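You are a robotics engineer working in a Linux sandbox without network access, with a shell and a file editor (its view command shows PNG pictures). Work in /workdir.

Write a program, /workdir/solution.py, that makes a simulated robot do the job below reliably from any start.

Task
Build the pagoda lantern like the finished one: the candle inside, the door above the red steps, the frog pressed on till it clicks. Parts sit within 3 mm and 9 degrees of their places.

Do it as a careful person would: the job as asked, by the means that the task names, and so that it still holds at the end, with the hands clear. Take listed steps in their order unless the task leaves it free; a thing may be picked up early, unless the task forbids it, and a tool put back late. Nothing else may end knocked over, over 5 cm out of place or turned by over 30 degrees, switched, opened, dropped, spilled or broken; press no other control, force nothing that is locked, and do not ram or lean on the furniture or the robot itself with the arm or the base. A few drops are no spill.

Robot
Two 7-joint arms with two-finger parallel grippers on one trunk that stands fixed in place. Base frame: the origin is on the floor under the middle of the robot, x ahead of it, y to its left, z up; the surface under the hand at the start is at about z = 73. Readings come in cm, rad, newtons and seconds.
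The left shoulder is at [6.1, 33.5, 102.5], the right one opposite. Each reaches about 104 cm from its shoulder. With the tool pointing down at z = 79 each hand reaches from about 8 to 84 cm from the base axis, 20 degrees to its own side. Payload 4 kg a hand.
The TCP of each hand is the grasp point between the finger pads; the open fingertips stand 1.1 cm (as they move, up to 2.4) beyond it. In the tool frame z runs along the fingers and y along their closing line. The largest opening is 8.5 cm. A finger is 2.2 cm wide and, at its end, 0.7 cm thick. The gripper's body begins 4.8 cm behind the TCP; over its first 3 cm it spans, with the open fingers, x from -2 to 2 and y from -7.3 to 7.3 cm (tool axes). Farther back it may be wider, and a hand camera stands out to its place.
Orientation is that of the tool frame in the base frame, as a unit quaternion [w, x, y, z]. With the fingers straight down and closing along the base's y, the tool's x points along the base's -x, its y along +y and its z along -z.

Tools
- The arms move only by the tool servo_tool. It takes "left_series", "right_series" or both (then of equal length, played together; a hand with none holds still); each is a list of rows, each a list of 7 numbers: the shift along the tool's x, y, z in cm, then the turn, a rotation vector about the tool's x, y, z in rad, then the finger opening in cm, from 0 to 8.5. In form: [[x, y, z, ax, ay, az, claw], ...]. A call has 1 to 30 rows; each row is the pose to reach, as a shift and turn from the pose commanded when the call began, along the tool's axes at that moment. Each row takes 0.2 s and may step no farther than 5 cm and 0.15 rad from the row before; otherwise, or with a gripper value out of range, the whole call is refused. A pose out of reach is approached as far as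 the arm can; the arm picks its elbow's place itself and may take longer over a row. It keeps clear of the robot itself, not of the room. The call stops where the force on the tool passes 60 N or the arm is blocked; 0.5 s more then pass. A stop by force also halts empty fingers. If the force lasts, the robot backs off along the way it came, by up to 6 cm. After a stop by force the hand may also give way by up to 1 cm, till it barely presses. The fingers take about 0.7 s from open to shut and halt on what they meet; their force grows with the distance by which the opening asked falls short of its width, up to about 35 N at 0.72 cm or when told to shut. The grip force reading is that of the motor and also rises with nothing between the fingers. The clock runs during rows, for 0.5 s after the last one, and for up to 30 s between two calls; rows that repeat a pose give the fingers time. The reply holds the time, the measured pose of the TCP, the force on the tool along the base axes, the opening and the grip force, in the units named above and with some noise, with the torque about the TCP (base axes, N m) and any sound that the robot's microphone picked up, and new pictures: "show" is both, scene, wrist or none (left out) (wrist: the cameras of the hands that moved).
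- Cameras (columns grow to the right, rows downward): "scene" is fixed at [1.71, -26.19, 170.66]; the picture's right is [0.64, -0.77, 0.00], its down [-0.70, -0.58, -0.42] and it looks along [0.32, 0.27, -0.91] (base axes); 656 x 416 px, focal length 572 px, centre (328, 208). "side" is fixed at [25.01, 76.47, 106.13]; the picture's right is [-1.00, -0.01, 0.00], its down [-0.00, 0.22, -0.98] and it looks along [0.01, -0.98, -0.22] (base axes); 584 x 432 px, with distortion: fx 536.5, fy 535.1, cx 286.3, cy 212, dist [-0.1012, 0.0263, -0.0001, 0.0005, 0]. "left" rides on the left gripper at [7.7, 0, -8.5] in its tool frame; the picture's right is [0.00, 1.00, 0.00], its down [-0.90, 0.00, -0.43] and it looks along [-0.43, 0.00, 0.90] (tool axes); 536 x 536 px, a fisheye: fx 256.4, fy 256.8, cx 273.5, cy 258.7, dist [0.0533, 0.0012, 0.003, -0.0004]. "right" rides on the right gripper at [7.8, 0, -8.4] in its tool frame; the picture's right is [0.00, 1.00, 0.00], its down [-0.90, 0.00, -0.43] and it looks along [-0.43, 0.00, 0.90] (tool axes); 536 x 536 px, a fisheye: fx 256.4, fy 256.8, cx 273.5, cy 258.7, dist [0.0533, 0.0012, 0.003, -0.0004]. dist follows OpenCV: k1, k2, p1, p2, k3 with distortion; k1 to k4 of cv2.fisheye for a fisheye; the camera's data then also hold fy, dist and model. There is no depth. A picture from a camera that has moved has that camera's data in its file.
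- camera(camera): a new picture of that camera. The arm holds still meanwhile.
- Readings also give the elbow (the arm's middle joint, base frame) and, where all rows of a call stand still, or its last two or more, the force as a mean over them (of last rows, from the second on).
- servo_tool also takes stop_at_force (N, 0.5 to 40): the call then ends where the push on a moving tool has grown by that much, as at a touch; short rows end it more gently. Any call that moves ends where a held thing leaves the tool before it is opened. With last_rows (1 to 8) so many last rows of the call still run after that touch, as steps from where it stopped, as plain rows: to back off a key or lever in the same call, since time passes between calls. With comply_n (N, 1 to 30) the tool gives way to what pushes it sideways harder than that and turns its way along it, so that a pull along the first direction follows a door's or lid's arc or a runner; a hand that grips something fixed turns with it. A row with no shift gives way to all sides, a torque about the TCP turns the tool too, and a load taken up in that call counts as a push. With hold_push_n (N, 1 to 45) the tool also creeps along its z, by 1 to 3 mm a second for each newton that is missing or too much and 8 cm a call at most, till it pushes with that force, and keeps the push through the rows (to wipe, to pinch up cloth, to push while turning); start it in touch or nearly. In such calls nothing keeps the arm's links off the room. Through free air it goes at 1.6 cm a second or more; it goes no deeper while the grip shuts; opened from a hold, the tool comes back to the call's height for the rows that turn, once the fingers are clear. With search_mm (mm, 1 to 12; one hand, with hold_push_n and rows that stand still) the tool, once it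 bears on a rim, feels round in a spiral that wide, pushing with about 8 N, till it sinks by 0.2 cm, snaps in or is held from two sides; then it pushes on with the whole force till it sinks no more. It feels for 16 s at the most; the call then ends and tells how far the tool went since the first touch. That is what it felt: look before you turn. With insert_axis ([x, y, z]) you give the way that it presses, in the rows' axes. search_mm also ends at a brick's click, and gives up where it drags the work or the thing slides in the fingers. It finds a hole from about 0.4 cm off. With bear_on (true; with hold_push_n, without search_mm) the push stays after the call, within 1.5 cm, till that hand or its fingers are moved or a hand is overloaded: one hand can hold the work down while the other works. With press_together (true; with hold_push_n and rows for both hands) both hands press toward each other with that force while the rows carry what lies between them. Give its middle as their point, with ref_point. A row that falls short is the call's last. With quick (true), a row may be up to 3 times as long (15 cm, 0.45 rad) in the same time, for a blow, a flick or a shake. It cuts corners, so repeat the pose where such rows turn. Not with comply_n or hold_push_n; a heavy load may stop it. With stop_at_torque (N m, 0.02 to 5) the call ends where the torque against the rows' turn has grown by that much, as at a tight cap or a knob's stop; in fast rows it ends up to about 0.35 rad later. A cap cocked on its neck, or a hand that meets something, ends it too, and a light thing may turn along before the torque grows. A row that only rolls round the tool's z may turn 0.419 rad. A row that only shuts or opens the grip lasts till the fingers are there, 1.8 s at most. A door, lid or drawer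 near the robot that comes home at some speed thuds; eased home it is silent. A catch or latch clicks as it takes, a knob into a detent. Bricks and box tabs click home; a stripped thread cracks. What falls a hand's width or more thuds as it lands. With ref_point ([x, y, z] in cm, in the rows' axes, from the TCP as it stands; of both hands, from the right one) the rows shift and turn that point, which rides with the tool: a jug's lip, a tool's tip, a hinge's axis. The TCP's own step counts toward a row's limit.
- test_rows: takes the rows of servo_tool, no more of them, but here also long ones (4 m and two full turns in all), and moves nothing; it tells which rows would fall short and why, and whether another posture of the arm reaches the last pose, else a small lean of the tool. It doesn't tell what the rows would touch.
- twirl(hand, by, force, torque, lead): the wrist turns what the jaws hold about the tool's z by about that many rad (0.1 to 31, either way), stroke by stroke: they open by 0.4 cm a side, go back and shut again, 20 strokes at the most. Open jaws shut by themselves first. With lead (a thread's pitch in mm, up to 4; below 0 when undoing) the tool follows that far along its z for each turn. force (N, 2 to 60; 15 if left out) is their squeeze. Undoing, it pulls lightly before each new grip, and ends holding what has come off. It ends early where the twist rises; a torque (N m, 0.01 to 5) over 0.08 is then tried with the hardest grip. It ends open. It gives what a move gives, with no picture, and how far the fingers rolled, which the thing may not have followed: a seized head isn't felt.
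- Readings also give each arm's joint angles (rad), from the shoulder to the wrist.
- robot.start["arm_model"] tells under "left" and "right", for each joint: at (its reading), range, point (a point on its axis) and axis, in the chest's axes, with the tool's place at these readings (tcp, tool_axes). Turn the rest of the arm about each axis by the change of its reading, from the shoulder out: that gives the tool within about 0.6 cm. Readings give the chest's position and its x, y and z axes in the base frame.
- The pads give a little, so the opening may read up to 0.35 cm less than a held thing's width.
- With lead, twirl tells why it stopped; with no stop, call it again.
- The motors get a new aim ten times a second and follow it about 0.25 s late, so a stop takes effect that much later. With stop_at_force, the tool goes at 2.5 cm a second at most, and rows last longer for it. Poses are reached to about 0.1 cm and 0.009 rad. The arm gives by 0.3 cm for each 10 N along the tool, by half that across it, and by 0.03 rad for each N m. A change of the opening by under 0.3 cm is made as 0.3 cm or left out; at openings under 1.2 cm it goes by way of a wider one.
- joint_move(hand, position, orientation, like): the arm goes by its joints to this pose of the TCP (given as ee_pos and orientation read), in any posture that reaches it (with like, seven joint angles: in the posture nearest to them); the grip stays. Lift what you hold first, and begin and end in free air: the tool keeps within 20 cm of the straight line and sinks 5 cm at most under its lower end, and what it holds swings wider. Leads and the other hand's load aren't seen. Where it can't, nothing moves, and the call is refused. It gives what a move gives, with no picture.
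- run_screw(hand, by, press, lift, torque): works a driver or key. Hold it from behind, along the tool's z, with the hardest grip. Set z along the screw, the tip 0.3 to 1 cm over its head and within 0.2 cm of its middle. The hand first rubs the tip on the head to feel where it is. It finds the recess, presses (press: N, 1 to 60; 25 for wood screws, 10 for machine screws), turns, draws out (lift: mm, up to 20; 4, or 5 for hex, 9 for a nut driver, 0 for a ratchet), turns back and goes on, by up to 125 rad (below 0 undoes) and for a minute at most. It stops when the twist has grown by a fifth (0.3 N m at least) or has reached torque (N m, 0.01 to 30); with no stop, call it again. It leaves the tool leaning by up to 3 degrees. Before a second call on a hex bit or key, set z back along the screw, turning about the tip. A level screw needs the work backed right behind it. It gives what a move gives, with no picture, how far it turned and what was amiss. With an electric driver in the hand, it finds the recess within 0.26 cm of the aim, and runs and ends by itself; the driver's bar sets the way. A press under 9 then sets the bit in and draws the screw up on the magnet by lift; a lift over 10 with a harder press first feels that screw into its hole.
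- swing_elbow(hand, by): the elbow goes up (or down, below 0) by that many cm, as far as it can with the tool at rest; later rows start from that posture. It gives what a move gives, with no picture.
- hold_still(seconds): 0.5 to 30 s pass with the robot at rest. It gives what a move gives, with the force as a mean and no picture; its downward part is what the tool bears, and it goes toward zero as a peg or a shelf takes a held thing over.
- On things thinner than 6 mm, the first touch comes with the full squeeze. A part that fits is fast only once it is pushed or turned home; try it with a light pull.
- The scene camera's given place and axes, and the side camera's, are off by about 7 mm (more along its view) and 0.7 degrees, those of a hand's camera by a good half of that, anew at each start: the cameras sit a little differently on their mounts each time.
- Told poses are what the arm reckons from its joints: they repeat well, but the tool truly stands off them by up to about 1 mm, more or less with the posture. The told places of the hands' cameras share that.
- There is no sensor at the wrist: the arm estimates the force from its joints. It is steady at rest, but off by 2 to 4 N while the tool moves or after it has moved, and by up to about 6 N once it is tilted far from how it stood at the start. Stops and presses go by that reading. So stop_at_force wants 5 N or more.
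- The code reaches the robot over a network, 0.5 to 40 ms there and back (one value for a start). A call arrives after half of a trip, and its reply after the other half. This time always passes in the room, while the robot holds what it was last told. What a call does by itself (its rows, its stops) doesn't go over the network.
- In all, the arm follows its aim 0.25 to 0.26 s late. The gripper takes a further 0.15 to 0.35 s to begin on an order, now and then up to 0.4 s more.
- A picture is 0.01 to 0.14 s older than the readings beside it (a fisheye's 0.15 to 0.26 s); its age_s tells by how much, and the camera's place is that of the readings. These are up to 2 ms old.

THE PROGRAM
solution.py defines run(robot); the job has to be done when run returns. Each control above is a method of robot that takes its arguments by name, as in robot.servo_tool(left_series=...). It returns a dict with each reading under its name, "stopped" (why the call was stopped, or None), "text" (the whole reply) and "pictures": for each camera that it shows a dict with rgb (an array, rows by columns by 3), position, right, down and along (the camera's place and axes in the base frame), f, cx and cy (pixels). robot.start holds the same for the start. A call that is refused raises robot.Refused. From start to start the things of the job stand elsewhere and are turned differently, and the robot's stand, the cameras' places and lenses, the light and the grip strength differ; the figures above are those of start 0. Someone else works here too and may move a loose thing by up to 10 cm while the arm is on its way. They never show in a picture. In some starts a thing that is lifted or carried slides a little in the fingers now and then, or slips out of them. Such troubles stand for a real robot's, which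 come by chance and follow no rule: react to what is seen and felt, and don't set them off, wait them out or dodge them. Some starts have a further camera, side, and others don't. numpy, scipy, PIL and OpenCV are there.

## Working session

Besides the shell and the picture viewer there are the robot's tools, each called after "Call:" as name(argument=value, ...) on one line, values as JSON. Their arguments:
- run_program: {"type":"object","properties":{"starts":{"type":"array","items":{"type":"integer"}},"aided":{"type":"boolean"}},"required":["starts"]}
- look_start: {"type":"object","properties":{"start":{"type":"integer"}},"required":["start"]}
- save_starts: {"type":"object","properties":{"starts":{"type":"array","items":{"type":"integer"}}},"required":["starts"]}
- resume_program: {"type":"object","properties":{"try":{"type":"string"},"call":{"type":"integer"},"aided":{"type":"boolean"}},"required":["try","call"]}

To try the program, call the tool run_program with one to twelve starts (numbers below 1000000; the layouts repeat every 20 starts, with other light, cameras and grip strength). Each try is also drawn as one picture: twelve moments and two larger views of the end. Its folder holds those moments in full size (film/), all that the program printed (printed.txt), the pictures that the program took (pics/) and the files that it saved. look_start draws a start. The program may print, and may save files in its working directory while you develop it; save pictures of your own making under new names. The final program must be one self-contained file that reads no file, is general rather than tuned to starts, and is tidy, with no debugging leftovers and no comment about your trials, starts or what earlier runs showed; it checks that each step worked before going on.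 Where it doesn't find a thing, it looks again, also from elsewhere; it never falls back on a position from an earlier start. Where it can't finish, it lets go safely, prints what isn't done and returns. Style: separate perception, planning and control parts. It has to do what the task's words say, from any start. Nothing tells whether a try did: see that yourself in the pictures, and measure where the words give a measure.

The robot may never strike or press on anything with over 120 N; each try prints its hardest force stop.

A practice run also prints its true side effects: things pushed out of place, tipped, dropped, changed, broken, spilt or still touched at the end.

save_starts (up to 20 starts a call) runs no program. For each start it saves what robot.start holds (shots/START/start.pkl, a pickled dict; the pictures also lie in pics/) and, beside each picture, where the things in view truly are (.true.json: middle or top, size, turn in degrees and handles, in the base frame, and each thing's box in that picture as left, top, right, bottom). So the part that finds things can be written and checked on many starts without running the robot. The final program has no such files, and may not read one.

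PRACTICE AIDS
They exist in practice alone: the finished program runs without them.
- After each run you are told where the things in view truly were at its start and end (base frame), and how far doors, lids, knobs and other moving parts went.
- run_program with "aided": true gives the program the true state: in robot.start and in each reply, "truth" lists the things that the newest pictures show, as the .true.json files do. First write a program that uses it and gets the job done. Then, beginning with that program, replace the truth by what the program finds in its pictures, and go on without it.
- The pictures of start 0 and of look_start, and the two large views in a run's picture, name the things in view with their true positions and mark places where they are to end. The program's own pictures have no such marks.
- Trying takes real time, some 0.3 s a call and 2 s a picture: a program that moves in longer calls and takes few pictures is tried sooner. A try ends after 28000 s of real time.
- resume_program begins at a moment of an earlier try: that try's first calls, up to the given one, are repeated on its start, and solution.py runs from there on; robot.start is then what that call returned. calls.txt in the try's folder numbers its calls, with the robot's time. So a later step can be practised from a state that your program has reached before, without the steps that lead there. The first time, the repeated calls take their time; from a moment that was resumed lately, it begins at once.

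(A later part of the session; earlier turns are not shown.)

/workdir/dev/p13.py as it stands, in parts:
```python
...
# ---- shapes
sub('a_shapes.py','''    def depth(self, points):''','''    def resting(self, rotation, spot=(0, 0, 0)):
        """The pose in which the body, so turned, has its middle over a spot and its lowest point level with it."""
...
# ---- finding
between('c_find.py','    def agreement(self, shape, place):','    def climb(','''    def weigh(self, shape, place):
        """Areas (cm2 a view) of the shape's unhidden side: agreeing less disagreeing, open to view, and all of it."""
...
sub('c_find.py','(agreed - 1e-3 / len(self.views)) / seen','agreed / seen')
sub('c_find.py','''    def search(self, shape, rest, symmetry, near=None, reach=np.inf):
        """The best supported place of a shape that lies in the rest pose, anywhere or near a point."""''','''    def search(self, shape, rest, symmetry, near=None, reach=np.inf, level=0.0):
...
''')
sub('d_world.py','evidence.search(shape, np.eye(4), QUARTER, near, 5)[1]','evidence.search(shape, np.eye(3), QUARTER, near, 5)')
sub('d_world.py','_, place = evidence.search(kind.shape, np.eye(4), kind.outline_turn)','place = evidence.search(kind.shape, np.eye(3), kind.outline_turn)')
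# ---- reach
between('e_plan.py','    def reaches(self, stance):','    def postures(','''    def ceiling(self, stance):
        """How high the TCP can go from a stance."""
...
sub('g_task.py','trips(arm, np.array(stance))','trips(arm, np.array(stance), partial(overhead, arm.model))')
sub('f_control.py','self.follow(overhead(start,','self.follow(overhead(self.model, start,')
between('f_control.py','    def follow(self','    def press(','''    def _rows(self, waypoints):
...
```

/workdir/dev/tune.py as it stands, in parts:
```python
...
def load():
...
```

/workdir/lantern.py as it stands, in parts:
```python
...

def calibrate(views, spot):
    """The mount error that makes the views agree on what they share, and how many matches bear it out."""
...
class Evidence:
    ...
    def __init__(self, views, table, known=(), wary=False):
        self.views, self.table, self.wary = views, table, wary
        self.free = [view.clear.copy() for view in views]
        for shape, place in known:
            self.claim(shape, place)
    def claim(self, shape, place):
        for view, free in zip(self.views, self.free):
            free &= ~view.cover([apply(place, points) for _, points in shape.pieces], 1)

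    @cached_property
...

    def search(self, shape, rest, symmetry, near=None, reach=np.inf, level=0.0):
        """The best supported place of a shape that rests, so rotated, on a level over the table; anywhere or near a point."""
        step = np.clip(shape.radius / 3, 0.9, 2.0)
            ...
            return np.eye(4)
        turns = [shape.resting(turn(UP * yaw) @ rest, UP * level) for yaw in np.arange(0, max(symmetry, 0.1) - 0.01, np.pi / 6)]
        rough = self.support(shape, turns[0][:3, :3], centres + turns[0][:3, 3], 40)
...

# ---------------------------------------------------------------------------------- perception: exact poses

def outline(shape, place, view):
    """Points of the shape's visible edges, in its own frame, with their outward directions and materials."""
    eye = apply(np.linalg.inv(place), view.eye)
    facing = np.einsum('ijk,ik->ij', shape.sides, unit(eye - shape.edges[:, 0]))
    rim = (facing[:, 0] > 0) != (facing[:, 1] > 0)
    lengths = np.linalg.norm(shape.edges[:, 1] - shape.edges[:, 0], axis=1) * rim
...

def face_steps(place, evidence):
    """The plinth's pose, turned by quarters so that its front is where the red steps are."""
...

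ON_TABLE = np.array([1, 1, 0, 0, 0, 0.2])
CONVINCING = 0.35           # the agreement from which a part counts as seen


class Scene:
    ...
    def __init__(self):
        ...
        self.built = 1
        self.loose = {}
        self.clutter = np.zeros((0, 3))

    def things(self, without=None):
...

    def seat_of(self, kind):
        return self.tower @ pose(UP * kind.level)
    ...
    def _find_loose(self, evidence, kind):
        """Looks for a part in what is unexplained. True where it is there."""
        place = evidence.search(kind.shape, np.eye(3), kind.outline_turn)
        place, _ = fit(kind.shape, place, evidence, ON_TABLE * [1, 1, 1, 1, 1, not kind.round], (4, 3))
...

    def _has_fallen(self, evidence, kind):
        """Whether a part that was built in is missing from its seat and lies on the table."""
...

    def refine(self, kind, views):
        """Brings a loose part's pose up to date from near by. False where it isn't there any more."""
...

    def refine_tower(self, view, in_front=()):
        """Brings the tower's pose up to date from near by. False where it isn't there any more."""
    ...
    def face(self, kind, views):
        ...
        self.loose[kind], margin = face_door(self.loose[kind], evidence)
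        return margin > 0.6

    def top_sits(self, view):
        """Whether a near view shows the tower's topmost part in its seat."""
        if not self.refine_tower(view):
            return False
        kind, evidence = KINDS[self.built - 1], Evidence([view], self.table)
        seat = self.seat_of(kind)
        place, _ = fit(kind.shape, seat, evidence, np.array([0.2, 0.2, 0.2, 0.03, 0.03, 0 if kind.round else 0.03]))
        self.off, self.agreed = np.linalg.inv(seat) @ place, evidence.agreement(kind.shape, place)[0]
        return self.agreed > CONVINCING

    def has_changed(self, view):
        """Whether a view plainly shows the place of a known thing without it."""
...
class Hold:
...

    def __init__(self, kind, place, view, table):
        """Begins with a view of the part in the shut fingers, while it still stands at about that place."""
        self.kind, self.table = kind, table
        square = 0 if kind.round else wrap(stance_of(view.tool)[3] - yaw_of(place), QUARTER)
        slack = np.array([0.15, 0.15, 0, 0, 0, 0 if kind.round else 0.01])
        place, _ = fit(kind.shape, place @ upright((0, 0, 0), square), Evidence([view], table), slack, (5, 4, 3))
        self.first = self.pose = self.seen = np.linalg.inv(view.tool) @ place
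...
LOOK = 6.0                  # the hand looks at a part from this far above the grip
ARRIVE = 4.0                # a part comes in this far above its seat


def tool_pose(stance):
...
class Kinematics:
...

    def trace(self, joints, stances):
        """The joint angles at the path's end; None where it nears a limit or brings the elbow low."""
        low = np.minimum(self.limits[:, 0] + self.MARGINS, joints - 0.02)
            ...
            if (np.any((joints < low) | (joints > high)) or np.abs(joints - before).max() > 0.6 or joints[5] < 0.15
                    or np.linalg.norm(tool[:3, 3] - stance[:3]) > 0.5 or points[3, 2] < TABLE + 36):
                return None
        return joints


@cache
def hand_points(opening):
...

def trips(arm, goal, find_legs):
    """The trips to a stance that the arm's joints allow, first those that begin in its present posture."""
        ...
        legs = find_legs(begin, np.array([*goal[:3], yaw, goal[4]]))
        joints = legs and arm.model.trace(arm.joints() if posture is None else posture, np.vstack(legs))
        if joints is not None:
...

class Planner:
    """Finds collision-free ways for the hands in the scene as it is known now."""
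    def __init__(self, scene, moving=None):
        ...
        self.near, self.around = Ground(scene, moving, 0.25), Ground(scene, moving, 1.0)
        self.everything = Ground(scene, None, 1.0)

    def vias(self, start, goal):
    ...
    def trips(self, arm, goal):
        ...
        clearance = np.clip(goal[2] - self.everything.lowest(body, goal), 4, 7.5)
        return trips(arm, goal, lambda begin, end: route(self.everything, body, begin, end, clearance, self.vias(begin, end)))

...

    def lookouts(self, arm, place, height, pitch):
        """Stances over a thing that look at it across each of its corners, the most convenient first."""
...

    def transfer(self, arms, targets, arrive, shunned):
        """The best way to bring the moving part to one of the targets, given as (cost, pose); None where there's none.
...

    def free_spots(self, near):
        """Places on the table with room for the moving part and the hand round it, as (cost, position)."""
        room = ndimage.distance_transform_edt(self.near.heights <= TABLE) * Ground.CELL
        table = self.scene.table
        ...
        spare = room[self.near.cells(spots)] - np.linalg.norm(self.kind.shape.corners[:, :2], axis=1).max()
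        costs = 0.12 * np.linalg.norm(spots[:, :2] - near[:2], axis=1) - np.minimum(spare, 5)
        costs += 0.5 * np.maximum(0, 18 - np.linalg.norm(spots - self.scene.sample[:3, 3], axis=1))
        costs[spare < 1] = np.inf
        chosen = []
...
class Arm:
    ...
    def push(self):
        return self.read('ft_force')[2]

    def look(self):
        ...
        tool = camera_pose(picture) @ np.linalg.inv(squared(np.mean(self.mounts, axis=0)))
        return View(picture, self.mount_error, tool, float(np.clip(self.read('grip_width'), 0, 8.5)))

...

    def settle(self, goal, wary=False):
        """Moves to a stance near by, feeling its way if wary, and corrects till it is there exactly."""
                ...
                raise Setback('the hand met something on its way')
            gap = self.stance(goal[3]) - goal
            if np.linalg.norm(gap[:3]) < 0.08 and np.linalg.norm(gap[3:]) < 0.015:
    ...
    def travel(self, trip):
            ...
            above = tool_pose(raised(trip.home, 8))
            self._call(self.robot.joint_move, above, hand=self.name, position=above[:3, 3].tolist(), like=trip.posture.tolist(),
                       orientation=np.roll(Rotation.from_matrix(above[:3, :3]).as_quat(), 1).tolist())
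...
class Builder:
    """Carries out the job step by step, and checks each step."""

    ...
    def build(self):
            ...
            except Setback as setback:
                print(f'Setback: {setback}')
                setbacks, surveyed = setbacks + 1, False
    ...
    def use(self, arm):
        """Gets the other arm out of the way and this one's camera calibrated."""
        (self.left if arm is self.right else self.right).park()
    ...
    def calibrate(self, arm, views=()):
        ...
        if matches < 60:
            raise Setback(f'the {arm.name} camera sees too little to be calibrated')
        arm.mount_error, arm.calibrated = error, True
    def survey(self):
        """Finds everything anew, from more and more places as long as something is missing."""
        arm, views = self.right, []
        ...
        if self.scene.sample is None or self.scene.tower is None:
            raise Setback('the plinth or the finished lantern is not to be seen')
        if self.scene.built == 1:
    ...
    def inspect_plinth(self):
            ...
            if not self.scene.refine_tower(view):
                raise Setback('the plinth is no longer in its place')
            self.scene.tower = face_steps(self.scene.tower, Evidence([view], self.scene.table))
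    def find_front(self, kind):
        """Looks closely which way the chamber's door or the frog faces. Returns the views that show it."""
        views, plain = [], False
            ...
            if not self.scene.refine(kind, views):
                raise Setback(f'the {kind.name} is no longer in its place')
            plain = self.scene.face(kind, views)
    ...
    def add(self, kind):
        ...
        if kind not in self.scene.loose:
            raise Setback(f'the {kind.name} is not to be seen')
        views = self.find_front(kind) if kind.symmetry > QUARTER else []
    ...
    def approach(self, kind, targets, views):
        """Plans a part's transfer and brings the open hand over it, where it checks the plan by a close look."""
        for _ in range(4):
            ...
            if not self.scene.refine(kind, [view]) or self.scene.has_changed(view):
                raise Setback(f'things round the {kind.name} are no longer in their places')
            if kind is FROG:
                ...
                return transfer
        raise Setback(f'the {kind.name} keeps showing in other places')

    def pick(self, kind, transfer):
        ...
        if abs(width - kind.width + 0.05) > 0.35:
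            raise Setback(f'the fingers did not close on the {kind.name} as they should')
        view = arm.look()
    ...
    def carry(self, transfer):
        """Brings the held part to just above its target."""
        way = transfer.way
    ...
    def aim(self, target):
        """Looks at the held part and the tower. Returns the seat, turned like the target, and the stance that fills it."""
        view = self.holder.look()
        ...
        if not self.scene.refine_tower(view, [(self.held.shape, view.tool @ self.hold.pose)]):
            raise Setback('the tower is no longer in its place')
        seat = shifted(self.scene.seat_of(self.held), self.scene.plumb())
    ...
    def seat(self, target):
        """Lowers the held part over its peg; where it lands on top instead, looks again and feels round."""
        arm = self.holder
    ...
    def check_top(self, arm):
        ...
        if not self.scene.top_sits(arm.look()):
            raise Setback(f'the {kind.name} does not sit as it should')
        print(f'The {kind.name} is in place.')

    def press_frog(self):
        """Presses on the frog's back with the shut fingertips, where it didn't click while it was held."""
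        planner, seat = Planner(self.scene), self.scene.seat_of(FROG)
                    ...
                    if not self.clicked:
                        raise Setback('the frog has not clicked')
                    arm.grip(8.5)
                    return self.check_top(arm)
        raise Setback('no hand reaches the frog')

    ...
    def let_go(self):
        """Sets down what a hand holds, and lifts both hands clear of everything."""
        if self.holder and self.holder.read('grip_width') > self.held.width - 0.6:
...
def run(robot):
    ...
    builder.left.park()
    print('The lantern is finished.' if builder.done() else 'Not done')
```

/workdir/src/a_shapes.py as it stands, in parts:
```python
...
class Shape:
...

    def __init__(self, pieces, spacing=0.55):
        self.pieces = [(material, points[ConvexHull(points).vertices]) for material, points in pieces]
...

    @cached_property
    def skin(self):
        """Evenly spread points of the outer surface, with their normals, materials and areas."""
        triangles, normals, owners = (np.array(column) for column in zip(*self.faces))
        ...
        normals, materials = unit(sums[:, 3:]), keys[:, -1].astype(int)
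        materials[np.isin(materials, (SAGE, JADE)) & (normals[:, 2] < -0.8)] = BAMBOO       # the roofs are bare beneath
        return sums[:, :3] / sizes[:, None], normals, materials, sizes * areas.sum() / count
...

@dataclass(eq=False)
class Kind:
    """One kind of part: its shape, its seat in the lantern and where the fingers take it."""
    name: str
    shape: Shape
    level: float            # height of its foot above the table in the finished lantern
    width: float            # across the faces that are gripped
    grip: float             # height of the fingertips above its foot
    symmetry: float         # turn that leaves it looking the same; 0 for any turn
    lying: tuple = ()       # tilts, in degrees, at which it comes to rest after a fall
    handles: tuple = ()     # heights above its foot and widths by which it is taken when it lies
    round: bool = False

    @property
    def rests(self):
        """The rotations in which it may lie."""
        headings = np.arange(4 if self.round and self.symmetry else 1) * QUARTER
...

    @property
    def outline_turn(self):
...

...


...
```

```bash
cd /workdir && cat > dev/under.py <<'E'
import sys; sys.path[:0]=['/workdir/dev','/workdir']
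from lantern import *; from data import *; from draw import overlay; from mont import montage
np.set_printoptions(precision=2,suppress=True,linewidth=220)
M=pickle.load(open('/workdir/dev/mounts9.pkl','rb')); ims=[]
COL=np.array([(90,60,30),(200,170,120),(255,255,255),(255,0,0),(255,200,0),(120,160,120),(0,160,120),(40,90,0),(150,255,0),(0,0,0),(255,120,200),(0,0,255)],np.uint8)
for r in (2,9):
    for x in shots(f'009_start{r}'):
        if x['tag']=='tipped small lantern roof':
            v=View(x['pic'],M.get(r,np.zeros(6)),toolpose(x),min(x['w'],8.5)); t=[q for q in x['truth'] if q['name']=='small lantern roof'][0]; print(t)
            ims.append(overlay(v,[],t['centre'],90,1.5)); w=v.wood; v.rgb=COL[v.chances.argmax(0)]; v.wood=np.full(3,105.); ims.append(overlay(v,[],t['centre'],90,1.5))
montage(ims,4,'pics/m.png')
E
python dev/under.py
```

```text
{'name': 'small lantern roof', 'centre': [41.3, -20.7, 74.8], 'size': [7.4, 7.4, 4.2], 'yaw': -85.0, 'tilt': 137, 'foot_top_z': [70.7, 78.8]}
{'name': 'small lantern roof', 'centre': [41.3, -20.7, 74.8], 'size': [7.4, 7.4, 4.2], 'yaw': -85.0, 'tilt': 137, 'foot_top_z': [70.7, 78.8]}
{'name': 'small lantern roof', 'centre': [43.7, -31.0, 74.8], 'size': [7.4, 7.4, 4.2], 'yaw': -119.0, 'tilt': 137, 'foot_top_z': [70.7, 78.8]}
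{'name': 'small lantern roof', 'centre': [43.7, -31.0, 74.8], 'size': [7.4, 7.4, 4.2], 'yaw': -119.0, 'tilt': 137, 'foot_top_z': [70.7, 78.8]}
```

View /workdir/pics/m.png

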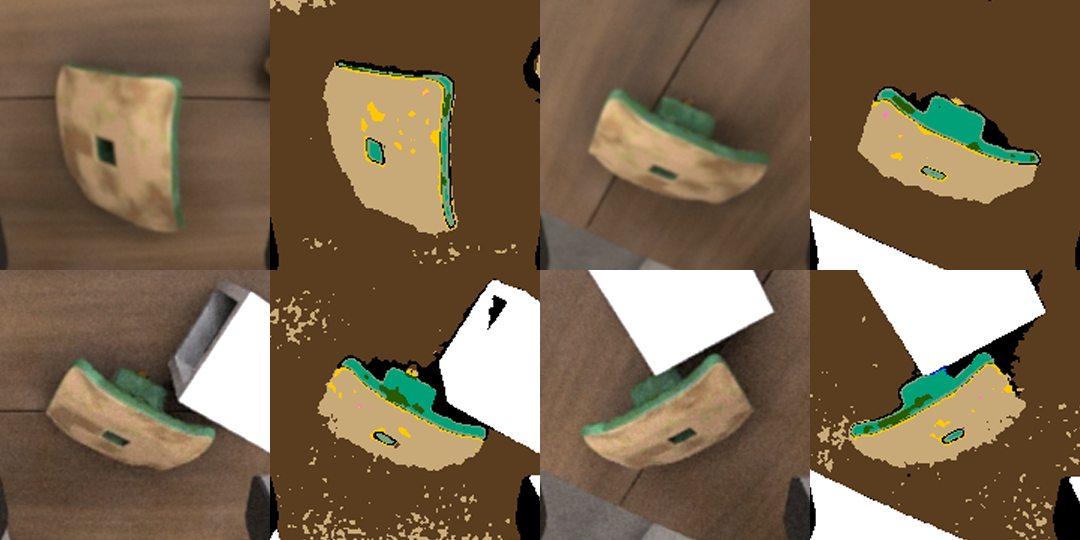

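```bash
cd /workdir && cat > dev/p14.py <<'E'
from ed import *
sub('a_shapes.py','= BAMBOO       # the roofs are bare beneath','= STONE       # the roofs are bare beneath')
between('a_shapes.py','    @property\n    def rests','    @property\n    def outline_turn','''    def rotations(self, tilts):
        """Its different rotations at these tilts, given in degrees, all leaning the same way."""
        headings = np.arange(4 if self.round and self.symmetry else 1) * QUARTER
        return [turn([0, np.radians(tilt), 0]) @ turn(UP * heading) for tilt in tilts for heading in headings]

''')
# ---- evidence
sub('c_find.py','''        self.free = [view.clear.copy() for view in views]
        for shape''','''        self.free, self.pieces = [view.clear.copy() for view in views], []
        for shape''')
sub('c_find.py','''        for view, free in zip(self.views, self.free):
            free &= ~view.cover([apply(place, points) for _, points in shape.pieces], 1)
''','''        self.pieces += [(material, apply(place, points)) for material, points in shape.pieces]
        for view, free in zip(self.views, self.free):
            free &= ~view.cover([apply(place, points) for _, points in shape.pieces], 1)

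    def reveal(self, shape):
        """Takes back in the pixels where the shape's colours show in front of known things of other colours."""
        own = [material for material in set(shape.materials) if material != TAN]
        alike = [points for material, points in self.pieces if material in own]
        for view, free in zip(self.views, self.free):
            shown = ndimage.binary_opening(view.chances[own].sum(0) > 0.5, iterations=2)
            free |= ndimage.binary_dilation(shown, iterations=6) & view.clear & ~view.cover(alike, 1)
''')
sub('c_find.py','''def face_steps(''','''def fit_on_table(kind, place, evidence, reaches=(7, 5, 3, 3)):
    """Like fit, for a part that keeps its height and its tilt."""
    return fit(kind.shape, place, evidence, ON_TABLE * [1, 1, 1, 1, 1, not (kind.round and stands(place))], reaches)[0]


def fit_freely(kind, middle, reach, evidence):
    """The pose of a part within reach of a point, however it may lie or lean: the best fit from many starts."""
    shape, cube = kind.shape, box(*[np.arange(-2, 3)] * 3)

    def placed(rotation, middles, budget):
        positions = middles - rotation @ shape.centre
        positions[:, 2] = np.maximum(positions[:, 2], shape.resting(rotation, UP * TABLE)[2, 3])
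        scores = evidence.support(shape, rotation, positions, budget)
        return scores.max(), pose(positions[scores.argmax()], rotation)

    def climbed(place, steps):
        for step in steps:
            score, place = placed(place[:3, :3], apply(place, shape.centre) + step * cube, 150)
        return score, place

    _, rough = placed(np.eye(3), middle + box(*[np.arange(-reach, reach + 0.1)] * 3), 60)
    fits = []
    for tilt in (0, 20, 50, *kind.lying):
        rotations = [turn(UP * yaw) @ rotation for rotation in kind.rotations([tilt])
                     for yaw in np.arange(0, 2 * np.pi if tilt % 180 else max(kind.outline_turn, 0.1), np.pi / 9)]
        starts = [climbed(pose(apply(rough, shape.centre) - rotation @ shape.centre, rotation), (0.7, 0.25)) for rotation in rotations]
        for _, place in sorted(starts, key=lambda entry: -entry[0])[:5]:
            place, _ = fit(shape, place, evidence, ANYHOW, (12, 9, 7, 5))
            place, merit = fit(shape, place, evidence, ANYHOW, (5, 3, 3))
            fits.append((merit * max(evidence.weigh(shape, place)[0], 0), place))
    place = max(fits, key=lambda entry: entry[0])[1]
    if tilt_of(place) < 0.1 and place[2, 3] < TABLE + 0.35:
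        return fit_on_table(kind, upright([*place[:2, 3], TABLE], yaw_of(place)), evidence)
    return place


def face_wick(place, evidence):
    """The candle's pose, turned over where the pale wick shows on its other end or is missing from this one."""
    ends = place, place @ pose(2 * CANDLE.shape.centre, turn([np.pi, 0, 0]))
    wick, wax = grid(*[np.arange(-0.4, 0.41, 0.05)] * 2, 2.4), ring(2.32, 0.9, 0.9)[None]
    votes = np.zeros(2)
    for view in evidence.views:
        for k, end in enumerate(ends):
            if unit(view.eye - apply(end, wick[0, 0])) @ end[:3, 2] > 0.25:
                green, plain = (view.sample(view.tint, view.project(apply(end, points)))[..., 1] for points in (wick, wax))
                votes[k] += 1.5 if green.max() > 1.4 * np.median(plain) else -1
    return ends[int(votes[1] > votes[0])]


def face_steps(''')
sub('c_find.py','''# ---------------------------------------------------------------------------------- perception: exact poses

''','''# ---------------------------------------------------------------------------------- perception: exact poses

ON_TABLE = np.array([1, 1, 0, 0, 0, 0.2])
ANYHOW = np.array([1, 1, 1, 0.3, 0.3, 0.3])


''')
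sub('c_find.py','near=None, reach=np.inf, level=0.0):','near=None, reach=np.inf):')
sub('c_find.py','that rests, so rotated, on a level over the table; anywhere or near a point.','that rests on the table so rotated, anywhere or near a point.')
sub('c_find.py','shape.resting(turn(UP * yaw) @ rest, UP * level)','shape.resting(turn(UP * yaw) @ rest)')

# ---- scene
sub('d_world.py','ON_TABLE = np.array([1, 1, 0, 0, 0, 0.2])\n','')
sub('d_world.py','''        self.loose = {}
        self.clutter''','''        self.loose = {}
        self.trusted = None         # where parts were known to stand upright
        self.clutter''')
sub('d_world.py','''    def seat_of(self, kind):''','''    def is_doubtful(self, kind):
        """Whether a part may have fallen over: it is no longer where it was known to stand."""
        return not (kind in self.trusted and kind in self.loose and stands(self.loose[kind])
                    and np.linalg.norm((self.loose[kind] - self.trusted[kind])[:3, 3]) < 0.8)

    def seat_of(self, kind):''')
between('d_world.py','''        place = evidence.search(kind.shape, np.eye(3), kind.outline_turn)''','    def _has_fallen','''        for rest in (np.eye(3), *kind.rotations(kind.lying)):
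            place = evidence.search(kind.shape, rest, 2 * np.pi if tilt_of(rest) else kind.outline_turn)
            place = fit_on_table(kind, place, evidence, (4, 3))
            agreed, seen = evidence.agreement(kind.shape, place)
            if agreed > CONVINCING and seen > 0.25:
                self.loose[kind] = place
                evidence.claim(kind.shape, place)
                return True
        return False

''')
between('d_world.py','    def refine(self, kind, views):','    def refine_tower','''    def _evidence_for(self, kind, views):
        evidence = Evidence(views, self.table, self.things(without=kind))
        if self.is_doubtful(kind):
            evidence.reveal(kind.shape)
        return evidence

    def _accept(self, kind, place, evidence, least_seen):
        agreed, seen = evidence.agreement(kind.shape, place)
        if agreed < CONVINCING or seen < least_seen:
            return False
        self.loose[kind] = place
        if stands(place):
            self.trusted[kind] = place
        return True

    def examine(self, kind, views, reach):
        """Finds how a loose part lies, from near views of several sides. False where they don't show it."""
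        evidence = self._evidence_for(kind, views)
        place = fit_freely(kind, apply(self.loose[kind], kind.shape.centre), reach, evidence)
        return self._accept(kind, face_wick(place, evidence) if kind is CANDLE else place, evidence, 0.2)

    def refine(self, kind, views):
        """Brings a loose part's pose up to date from near by. False where it isn't there any more."""
        evidence, place = self._evidence_for(kind, views), self.loose[kind]
        if not stands(place):
            place, _ = fit(kind.shape, place, evidence, np.array([0.2, 0.2, 0.03, 0.01, 0.01, 0.03]), (4, 3))
            return self._accept(kind, place, evidence, 0) or evidence.agreement(kind.shape, place)[1] < 0.2
        _, place = evidence.climb(kind.shape, place, 0.4, 0 if kind.round else 0.15)
        return self._accept(kind, fit_on_table(kind, place, evidence), evidence, 0.4)

''')
between('d_world.py','    def top_sits(self, view):','    def has_changed','''    def top_sits(self, view):
        """Whether a near view shows the tower's topmost part in its seat."""
        if not self.refine_tower(view):
            return False
        kind, evidence = KINDS[self.built - 1], Evidence([view], self.table)
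        seat = self.seat_of(kind)
        place, _ = fit(kind.shape, seat, evidence, np.array([0.2, 0.2, 0.2, 0.03, 0.03, 0 if kind.round else 0.03]))
        off = np.linalg.inv(seat) @ place
        return evidence.agreement(kind.shape, place)[0] > 0.25 and np.linalg.norm(off[:3, 3]) < 0.45 and tilt_of(off) < 0.08

''')
between('d_world.py','    def __init__(self, kind, place, view, table):','        square = 0','''    def __init__(self, kind, width, place, view, table):
        """Begins with a view of the part in the shut fingers, while it is still at about that place."""
        self.kind, self.width, self.table = kind, width, table
        self.pose = np.linalg.inv(view.tool) @ place
        if stands(place):
            self._watch(place, view)

    def _watch(self, place, view):
        kind = self.kind
''')
sub('d_world.py','Evidence([view], table), slack, (5, 4, 3))','Evidence([view], self.table), slack, (5, 4, 3))')

# ---- planning
sub('e_plan.py','''    def trace(self, joints, stances):
        """The joint angles at the path's end; None where it nears a limit or brings the elbow low."""''','''    def trace(self, joints, stances, ground=None):
        """The joint angles at the path's end; None where it nears a limit or brings the elbow or the forearm low."""''')
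sub('e_plan.py','''points[3, 2] < TABLE + 36):
                return None
''','''points[3, 2] < TABLE + 36):
                return None
            forearm = np.linspace(points[5], points[3], 12)
            if ground is not None and np.any(ground.heights[ground.cells(forearm)] > forearm[:, 2] - 4.5):
                return None
''')
sub('e_plan.py','def trips(arm, goal, find_legs):','def trips(arm, goal, find_legs, ground=None):')
sub('e_plan.py','posture, np.vstack(legs))','posture, np.vstack(legs), ground)')
between('e_plan.py','@dataclass\nclass Transfer:','class Planner:','''@dataclass(eq=False)
class Grasp:
    """One way of taking a part."""
    pose: np.ndarray        # of the tool, in the part's frame
    stance: np.ndarray
    width: float
    opening: float
    cost: float


@dataclass
class Transfer:
    """How a part is taken and where it goes."""
    arm: 'Arm'
    trip: Trip
    grasp: Grasp
    target: np.ndarray      # the part's pose at the end
    way: np.ndarray         # the stances that take it across


def grasp_pose(side, pitch, level, width, depth):
    """The tool's pose in a part's frame, with the fingertips that deep beyond a point of the part's axis."""
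    return tool_pose([0, 0, level, side, pitch]) @ pose(UP * (depth - fingertip(width)))


def upright_grasps(kind):
    """Grasps of a standing part, as (cost, pose, width); the lowest corner of the fingertips is at its grip height."""
    depth = 0.3 if kind in (LARGE_ROOF, SMALL_ROOF) else 0.7
    steepest = 25 if kind in (LARGE_ROOF, SMALL_ROOF, FROG) else 40
    for side in np.arange(0, 2 * np.pi - 0.01, np.pi / 6 if kind.round else QUARTER):
        askew = abs(wrap(side, QUARTER)) * (kind is FROG)       # square to the roof, the fingertips pass its neck
        for pitch in np.radians([each for each in (0, -8, 8, -16, 16, -24, 24, -32, 32, -40) if abs(each) <= steepest]):
            for higher in (0, 0.9) if kind in (FLOOR, STOREY) else (0,):
                level = kind.grip + higher + depth * np.cos(pitch) + 1.1 * abs(np.sin(pitch))
                cost = 12 * abs(pitch) + 3 * max(pitch, 0) + 12 * askew + 10 * higher
                yield cost, grasp_pose(side, pitch, level, kind.width, depth), kind.width


def lying_grasps(kind, place):
    """Grasps of a part that lies or leans, as (cost, pose, width). They close along the line about which it has tipped."""
    first = np.arctan2(place[2, 1], place[2, 0]) if kind.round else 0
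    for side in first + np.arange(4) * QUARTER:
        straight = place @ tool_pose([0, 0, 0, side, 0])
        if abs(straight[2, 1]) < 0.4:
            for (level, width), depth, pitch in itertools.product(kind.handles, (0.7, 0.0), np.radians(np.arange(-40, 61, 10))):
                grasp = grasp_pose(side, pitch - stance_of(straight)[4], level, width, depth)
                yield 3 * pitch ** 2 + 10 * abs(straight[2, 1]) - 3 * depth, grasp, width


''')
sub('e_plan.py','''        self.everything = Ground(scene, None, 1.0)
''','''        self.everything, self.wide = Ground(scene, None, 1.0), Ground(scene, moving, 5.0)
''')
sub('e_plan.py','clearance, self.vias(begin, end)))','clearance, self.vias(begin, end)), self.wide)')
between('e_plan.py','    def lookouts(self','    def free_spots','''    def lookouts(self, arm, place, ways):
        """Stances that look at a thing from all sides, as (cost, stance). A way is a height, a standoff and a pitch."""
        easiest = arm.model.bearing(place[:3, 3]) + 0.4 * arm.side
        for (rank, (height, standoff, pitch)), k in itertools.product(enumerate(ways), range(8)):
            yaw = yaw_of(place) + (k + 1) * np.pi / 4
            stance = np.array([*apply(upright(place[:3, 3], yaw), np.array([-standoff, 0, height])), yaw, pitch])
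            if self.allows(arm, stance):
                yield 2 * rank + 1.5 * (k % 2) + abs(wrap(yaw - easiest)), stance

    def carry(self, hold, width, start, goal):
        """The legs of a way for the hand with the moving part in it."""
        body = np.vstack([hand_points(width), apply(hold, part_points(self.kind))])
        return route(self.around, body, start, goal, 1.8, self.vias(start, goal))

    def grasps(self):
        """The grasps of the moving part that leave room for the hand, each with the widest opening that fits."""
        kind, place = self.kind, self.scene.loose[self.kind]
        upward = tilt_of(place) < 0.1
        for cost, grasp, width in upright_grasps(kind) if upward else lying_grasps(kind, place):
            stance = stance_of(place @ grasp)
            for spare in (1.8, 1.3, 0.9):
                opening = min(round(width + spare, 2), 8.5)
                if self.near.lowest(hand_points(opening), stance) < stance[2] - 0.1:
                    if upward or kind.shape.depth(apply(grasp, hand_points(opening))).min() > 0:
                        yield Grasp(grasp, stance, width, opening, cost + 3 * (1.8 - spare))
                    break

    def drops(self, arm, grasp, targets):
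        """The stances in which an arm can leave the part at one of the targets, as (cost, target, stance)."""
        released = hand_points(min(round(grasp.width + 1.2, 2), 8.5))
        for cost, target in targets:
            drop = stance_of(target @ grasp.pose, grasp.stance[3])
            peg = 1.2 * (np.linalg.norm((target - self.scene.tower)[:2, 3]) < 1)
            if arm.model.reaches(drop) and arm.model.reaches(raised(drop, LOOK)) and self.near.lowest(released, drop) < drop[2] + peg:
                sweep = drop[3] - grasp.stance[3]
                for each in (sweep, sweep - np.copysign(2 * np.pi, sweep)):
                    yield cost + 1.2 * abs(each), target, np.array([*drop[:3], grasp.stance[3] + each, drop[4]])

    def transfer(self, arms, targets, shunned):
        """The best way to bring the moving part to a target; None where there's none.

        arms holds (cost, arm); targets gives the (cost, pose) for a grasp; shunned lists the (arm, stance) of failed grasps.
        """
        options = []
        for grasp, (arm_cost, arm) in itertools.product(self.grasps(), arms):
            stance = grasp.stance
            if arm.model.reaches(stance) and arm.model.reaches(raised(stance, LOOK)):
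                failed = sum(arm is other and abs(wrap(stance[3] - tried[3])) < 0.4 for other, tried in shunned)
                cost = grasp.cost + arm_cost + 4 * failed + 0.3 * abs(wrap(stance[3] - arm.model.bearing(stance) - 0.6 * arm.side))
                options += [(cost + extra, arm, grasp, target, drop) for extra, target, drop in self.drops(arm, grasp, targets(self, grasp))]
        arrivals = cache(lambda arm, grasp: list(self.trips(arm, raised(grasp.stance, LOOK))))
        options = (option for option in sorted(options, key=lambda option: option[0]) if arrivals(*option[1:3]))
        for _, arm, grasp, target, drop in itertools.islice(options, 150):
            legs = self.carry(np.linalg.inv(grasp.pose), grasp.width, grasp.stance, raised(drop, ARRIVE))
            for trip in arrivals(arm, grasp) if legs else ():
                path = np.vstack([raised(grasp.stance, LOOK), *legs, drop, raised(drop, LOOK)])
                if arm.model.trace(trip.joints, path, self.wide) is not None:
                    return Transfer(arm, trip, grasp, target, legs[1])
        return None

    def way_aside(self, arm, hold):
        """The legs and the target that get rid of a held part, even if it hangs lower than is known; None where there are none."""
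        grasp = Grasp(np.linalg.inv(hold.pose), arm.stance(), hold.width, hold.width, 0)
        hanging = np.linalg.inv(arm.tool()) @ shifted(arm.tool() @ hold.pose, -3 * UP)
        for _, target, drop in sorted(self.drops(arm, grasp, self.free_places(grasp)), key=lambda option: option[0])[:60]:
            legs = self.carry(hanging, hold.width, grasp.stance, raised(drop, ARRIVE + 1))
            if legs and arm.model.trace(arm.joints(), np.vstack([*legs, drop]), self.wide) is not None:
                return legs, target
        return None

    def seats(self, grasp):
        """The poses in which the moving part may sit on the tower, as (cost, pose)."""
        yaws = np.arange(0, 2 * np.pi - 0.01, self.kind.symmetry or np.pi / 6)
        return [(0, self.scene.seat_of(self.kind) @ upright((0, 0, 0), yaw)) for yaw in yaws]

    def free_places(self, grasp):
        """Poses on open spots in which a grasp can leave the part upright, or as nearly so as it can, as (cost, pose)."""
        lean = stance_of(grasp.pose)[4]
        for pitch in {np.clip(lean, *limits) for limits in ((-0.7, 1.05), (-0.5, 0.8))}:
            if abs(lean - pitch) < max(0.55, abs(wrap(lean - grasp.stance[4])) - 1.1):
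                for (cost, spot), yaw in itertools.product(self.free_spots, grasp.stance[3] + np.arange(6) * np.pi / 3):
                    rotation = tool_pose([0, 0, 0, yaw, pitch])[:3, :3] @ grasp.pose[:3, :3].T
                    yield cost + 12 * abs(lean - pitch) + 3 * pitch ** 2, self.kind.shape.resting(rotation, spot)

''')
sub('e_plan.py','''    def free_spots(self, near):
        """Places on''','''    @cached_property
    def free_spots(self):
        """Places on''')
sub('e_plan.py','costs = 0.12 * np.linalg.norm(spots[:, :2] - near[:2], axis=1) - np.minimum(spare, 5)','costs = 0.12 * np.linalg.norm(spots[:, :2] - HANDY, axis=1) - np.minimum(spare, 5)')
sub('e_plan.py','''far above its seat
''','''far above its seat
HANDY = np.array([42, -6])  # where both hands work with ease
''')
sub('e_plan.py','room = ndimage.distance_transform_edt(self.near.heights <= TABLE)','room = ndimage.distance_transform_edt(self.everything.heights <= TABLE)')
sub('e_plan.py','costs[spare < 1] = np.inf','costs[spare < 0.5] = np.inf')
E
cd dev && python p14.py && cd .. && cat > src/g_task.py <<'E'
# ---------------------------------------------------------------------------------- the job

# Stances high over the table from which the right hand surveys it; the later rounds see behind things.
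OUTLOOKS = [[(45, -24, 108, -0.26, -0.26), (42, -4, 108, -0.26, -0.26), (40, 16, 108, -0.26, -0.26)],
            [(50, 5, 108, -1.6, 0), (50, -28, 108, 0.8, 0)],
            [(30, -15, 108, 0, 0), (38, 14, 108, 0.9, -0.2)]]
# Ways to look at a thing from near by: the TCP's height over its foot, its standoff and the pitch.
FROM_ABOVE = (8, 0, 0), (11, 0, 0), (15, 2, 0)
FROM_ASIDE = (10.5, 6, 0), (10.5, 0, -0.4), (14, 8, 0)
FROM_HIGH = (15, 0, 0), (19, 2, 0), (24, 4, 0)
NUDGES = 0.17 * np.array([(0, 0), (0, 0), (1, 0), (-1, 0), (0, 1), (0, -1), (1, 1), (-1, -1), (1, -1), (-1, 1)])
FROG_BACK = np.array([0.0, 0.0, 3.1])
HOVER = 1.5                 # a part this far above its seat is just clear of the peg
SEATED = 0.33               # a part that stops less than this above its seat has gone over the peg
SURVEYS = 20                # the job is given up after so many fresh beginnings


class Builder:
    """Carries out the job step by step, and checks each step."""

    def __init__(self, robot):
        readings = dict(robot.start)
        self.right, self.left = Arm(robot, 'right', readings), Arm(robot, 'left', readings)
        self.scene = Scene()
        self.holder = self.hold = None      # the arm that holds a part, and how it holds it
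        self.shunned = {kind: [] for kind in KINDS}
        self.clicked = False

    def to_do(self):
        """What isn't done yet, in words."""
        steps = [f'the {kind.name} is not in place' for kind in KINDS[self.scene.built:]]
        return steps or ['the frog is not pressed home'] * (not self.clicked)

    def build(self):
        for _ in range(SURVEYS):
            try:
                self.let_go()
                self.survey()
                while self.to_do():
                    if self.scene.built == len(KINDS):
                        self.press_frog()
                    elif not self.add(KINDS[self.scene.built]):
                        break
            except Setback as setback:
                print(f'Setback: {setback}')
            if not self.to_do():
                return

    # ------------------------------------------------------------------ looking

    def use(self, arm):
        """Gets the other arm out of the way and this one's camera calibrated."""
        (self.left if arm is self.right else self.right).park()
        if not arm.calibrated:
            self.calibrate(arm)

    def calibrate(self, arm, views=()):
        planner, views = Planner(self.scene), list(views)
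        stances = planner.calibration_stances(arm)
        for stance in stances:
            if trip := planner.visit(arm, stance):
                arm.travel(trip)
                views.append(arm.look())
        error, matches = calibrate(views, stances[0]) if stances else (None, 0)
        if matches < 60:
            raise Setback(f'the {arm.name} camera sees too little to be calibrated')
        arm.mount_error, arm.calibrated = error, True

    def survey(self):
        """Finds everything anew, from more and more places as long as something is missing."""
        arm, scene, views = self.right, self.scene, []
        self.left.park()
        for stances in OUTLOOKS:
            for stance in stances:
                if trip := next(trips(arm, np.array(stance), partial(overhead, arm.model)), None):
                    arm.travel(trip)
                    views.append(arm.look())
            scene.survey(views)
            if scene.sample is not None and not arm.calibrated:
                self.calibrate(arm, views)
                views = [view.remounted(arm.mount_error) for view in views]
                scene.survey(views)
            if scene.sample is not None and not scene.missing():
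                break
        if scene.sample is None or scene.tower is None:
            raise Setback('the plinth or the finished lantern is not to be seen')
        if scene.trusted is None:
            scene.trusted = dict(scene.loose)
        if scene.built == 1 and COLUMN in scene.loose:
            self.inspect_plinth()

    def close_views(self, place, ways, count):
        """Yields up to so many views of a thing, each from another side where that can be."""
        planner, yaws = Planner(self.scene), []
        for arm in sorted((self.right, self.left), key=lambda each: each.side * (28 - place[1, 3])):
            lookouts = list(planner.lookouts(arm, place, ways))
            while lookouts and len(yaws) < count:
                lookouts.sort(key=lambda entry: entry[0] + sum(6 * max(1.5 - abs(wrap(entry[1][3] - yaw)), 0) for yaw in yaws))
                stance = lookouts.pop(0)[1]
                self.use(arm)
                if trip := planner.visit(arm, stance):
                    arm.opening = 8.5
                    arm.travel(trip)
                    yaws.append(stance[3])
                    yield arm.look()

    def inspect_plinth(self):
        for view in self.close_views(self.scene.tower, FROM_HIGH, 1):
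            if not self.scene.refine_tower(view):
                raise Setback('the plinth is no longer in its place')
            self.scene.tower = face_steps(self.scene.tower, Evidence([view], self.scene.table))

    def examine(self, kind):
        """Looks from several sides how a part lies. One that is nowhere on the table is sought on the tower."""
        lost = kind not in self.scene.loose
        place = self.scene.loose.setdefault(kind, shifted(self.scene.seat_of(kind), UP))
        middle = apply(place, kind.shape.centre)
        views = list(self.close_views(upright([*middle[:2], max(middle[2] - 3, TABLE)], 0), FROM_ASIDE, 4))
        if not views or not self.scene.examine(kind, views, 6 if lost else 2):
            raise Setback(f'the {kind.name} is not to be seen')

    def find_front(self, kind):
        """Looks closely which way the chamber's door or the frog faces. Returns the views that show it."""
        views = []
        for view in self.close_views(self.scene.loose[kind], *((FROM_ASIDE, 6) if kind is CHAMBER else (FROM_ABOVE, 2))):
            views.append(view)
            if not self.scene.refine(kind, views[-1:]):
                raise Setback(f'the {kind.name} is no longer in its place')
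            if self.scene.face(kind, views) and kind is CHAMBER:
                return views
        return views if kind is FROG else None

    def check_top(self, arm):
        """Makes sure that the part just added sits right; otherwise it counts as loose again."""
        kind = KINDS[self.scene.built - 1]
        sits = self.scene.top_sits(arm.look())
        if sits and kind is CHAMBER:
            sits = self.door_faces_steps()
        if not sits and not self.clicked:
            self.scene.built -= 1
            raise Setback(f'the {kind.name} does not sit as it should')
        print(f'The {kind.name} is in place.' if sits else 'The frog has clicked, but seems to sit askew.')

    def door_faces_steps(self):
        """False where near views of the tower plainly show the door on another side than the steps."""
        seat, views = self.scene.seat_of(CHAMBER), []
        for view in self.close_views(seat, FROM_ASIDE, 3):
            views.append(view)
            place, margin = face_door(seat, Evidence(views, self.scene.table))
            if margin > PLAIN_DOOR:
                return place[:3, 0] @ seat[:3, 0] > 0.5
        return True

    # ------------------------------------------------------------------ moving parts

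    def add(self, kind):
        """Puts the next part on the tower. False where something had to be moved on the table instead."""
        if self.scene.is_doubtful(kind):
            self.examine(kind)
        transfer = None
        if stands(self.scene.loose[kind]) and len(self.shunned[kind]) < 2:
            views = self.find_front(kind) if kind.symmetry > QUARTER else []
            transfer = views is not None and self.approach(kind, Planner.seats, views)
        if not transfer:
            self.restand(kind)
            return False
        self.pick(kind, transfer, 0.2)
        self.carry(transfer)
        self.seat(transfer.target)
        if kind is FROG:
            transfer.arm.press(45, 0.4)
        self.release()
        self.scene.built += 1
        self.clicked = kind is FROG and transfer.arm.snapped
        self.check_top(transfer.arm)
        return True

    def restand(self, kind):
        """Stands a part on an open spot of the table; where no hand gets at it, its nearest neighbour instead."""
        loose = self.scene.loose
        gaps = {other: np.linalg.norm((place - loose[kind])[:3, 3]) - other.shape.radius for other, place in loose.items()}
        for each in sorted(loose, key=lambda other: (other is not kind, gaps[other]))[:3]:
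            if each is not kind and self.scene.is_doubtful(each):
                self.examine(each)
            if transfer := self.approach(each, Planner.free_places):
                print(f'Standing the {each.name} on an open spot.')
                self.pick(each, transfer, 1.3)
                self.carry(transfer)
                self.set_down(transfer.target)
                self.shunned[kind].clear()
                return
        raise Setback(f'no hand gets at the {kind.name}')

    def approach(self, kind, targets, views=()):
        """Plans a part's transfer and brings the open hand over it, where it checks the plan by a close look."""
        for _ in range(4):
            arms = [(0, self.right), (4 if self.left.calibrated else 6, self.left)]
            transfer = Planner(self.scene, kind).transfer(arms, targets, self.shunned[kind])
            if transfer is None:
                return None
            arm, before = transfer.arm, self.scene.loose[kind]
            stance = arm.stance()
            self.use(arm)
            if not np.allclose(arm.stance(), stance, atol=0.2):
                continue
            arm.opening = transfer.grasp.opening
            arm.travel(transfer.trip)
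            view = arm.look()
            if not self.scene.refine(kind, [view]) or self.scene.has_changed(view):
                raise Setback(f'things round the {kind.name} are no longer in their places')
            if kind is FROG and targets is Planner.seats:
                views = [*views, view] if np.linalg.norm((self.scene.loose[kind] - before)[:3, 3]) < 0.6 else [view]
                self.scene.face(kind, views)
            change = np.linalg.inv(before) @ self.scene.loose[kind]
            if np.linalg.norm(change[:3, 3]) < 0.6 and np.linalg.norm(turn_vector(change)) < 0.2:
                return transfer
        raise Setback(f'the {kind.name} keeps showing in other places')

    def pick(self, kind, transfer, shortfall):
        """Takes the part, also where the fingers meet something up to that far before their aim."""
        arm, grasp, place = transfer.arm, transfer.grasp, self.scene.loose[kind]
        stance = stance_of(place @ grasp.pose)
        arm.settle(raised(stance, LOOK - 1))
        if not self.scene.shows(kind, arm.look()):
            raise Setback(f'the {kind.name} is no longer in its place')
        self.shunned[kind].append((arm, stance))
        self.scene.trusted.pop(kind, None)
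        if not arm.feel(stance, 1.5):
            arm.settle(stance)
        elif arm.stance()[2] > stance[2] + shortfall:
            raise Setback(f'the hand met something on its way to the {kind.name}')
        else:
            arm.move(raised(arm.stance(), 0.15))
        if abs(arm.grip(grasp.width - 0.8) - grasp.width + 0.05) > 0.35:
            raise Setback(f'the fingers did not close on the {kind.name} as they should')
        self.holder, self.hold = arm, Hold(kind, grasp.width, place, arm.look(), self.scene.table)
        del self.scene.loose[kind]
        self.shunned[kind].pop()

    def carry(self, transfer):
        """Brings the held part to just above its target."""
        way = transfer.way
        start = self.holder.stance(way[0, 3])
        goal = raised(stance_of(transfer.target @ np.linalg.inv(self.hold.pose), way[-1, 3]), ARRIVE)
        lifted = np.array([*start[:2], max(way[0, 2], start[2] + 1), *start[3:]])
        self.holder.follow([np.array([start, lifted]), np.vstack([lifted, way[1:]]), np.array([way[-1], goal])], 2.5)

    def aim(self, target):
        """Looks at the held part and the tower. Returns the seat, turned like the target, and the stance that fills it."""
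        kind, view = self.hold.kind, self.holder.look()
        if not self.hold.update(view):
            raise Setback(f'the {kind.name} has shifted too much in the fingers')
        if not self.scene.refine_tower(view, [(kind.shape, view.tool @ self.hold.pose)]):
            raise Setback('the tower is no longer in its place')
        seat = shifted(self.scene.seat_of(kind), self.scene.plumb())
        seat = seat @ upright((0, 0, 0), kind.nearest_turn(yaw_of(np.linalg.inv(seat) @ target)))
        return seat, self.hold.stance_for(seat)

    def seat(self, target):
        """Lowers the held part over its peg; where it lands on top instead, looks again and feels round."""
        arm, name = self.holder, self.hold.kind.name
        seat, stance = self.aim(target)
        arm.settle(raised(stance, ARRIVE - 0.5))
        for nudge in NUDGES:
            if arm.feel(raised(stance, HOVER), 1.5):        # the part has slid lower than it last showed
                arm.move(raised(arm.stance(), 0.5))
            seat, stance = self.aim(target)
            stance[:2] += turn(UP * yaw_of(seat))[:2, :2] @ nudge
            arm.settle(raised(stance, HOVER))
            if not arm.feel(raised(stance, -0.8), 0.25, 5):
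                raise Setback(f'the {name} met no seat')
            if (arm.tool() @ self.hold.pose)[2, 3] - seat[2, 3] < SEATED:
                return
            arm.move(raised(stance, HOVER), 1.0)
        raise Setback(f'the {name} does not go onto its seat')

    def set_down(self, place):
        """Lowers the held part till it touches, at about that place, and lets it go."""
        self.holder.feel(raised(self.hold.stance_for(place), -1.5), 0.5, 5)
        self.release()

    def release(self):
        arm = self.holder
        arm.grip(self.hold.width + 1.2)
        self.holder = self.hold = None
        arm.rise(LOOK + 1)

    def press_frog(self):
        """Presses on the frog's back with the shut fingertips, where it didn't click while it was held."""
        planner, seat = Planner(self.scene), self.scene.seat_of(FROG)
        for arm, quarters, pitch in itertools.product((self.right, self.left), (1, -1, 0, 2), (0, -0.2)):
            rotation = [yaw_of(seat) + quarters * QUARTER, pitch]
            reach = FROG_BACK - tool_pose([0, 0, 0, *rotation])[:3, 2] * fingertip(0)
            above = raised(np.array([*seat[:3, 3] + reach, *rotation]), LOOK)
            if planner.visit(arm, above):
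                self.use(arm)
                arm.opening = 8.5
                arm.travel(planner.visit(arm, above))
                if not self.scene.refine_tower(arm.look()):
                    raise Setback('the tower is no longer in its place')
                stance = np.array([*self.scene.seat_of(FROG)[:3, 3] + reach, *rotation])
                arm.grip(0)
                arm.settle(raised(stance, 1.5))
                arm.snapped = False
                if arm.feel(raised(stance, -1.2), 0.25) and not arm.snapped:
                    arm.press(50, 0.6)
                arm.rise(LOOK)
                self.clicked = arm.snapped
                arm.grip(8.5)
                self.check_top(arm)
                if not self.clicked:
                    raise Setback('the frog has not clicked')
                return
        raise Setback('no hand reaches the frog')

    def put_aside(self):
        """Sets the held part down on an open spot; where there's no way to one, on what is below it."""
        arm = self.holder
        arm.rise(3)
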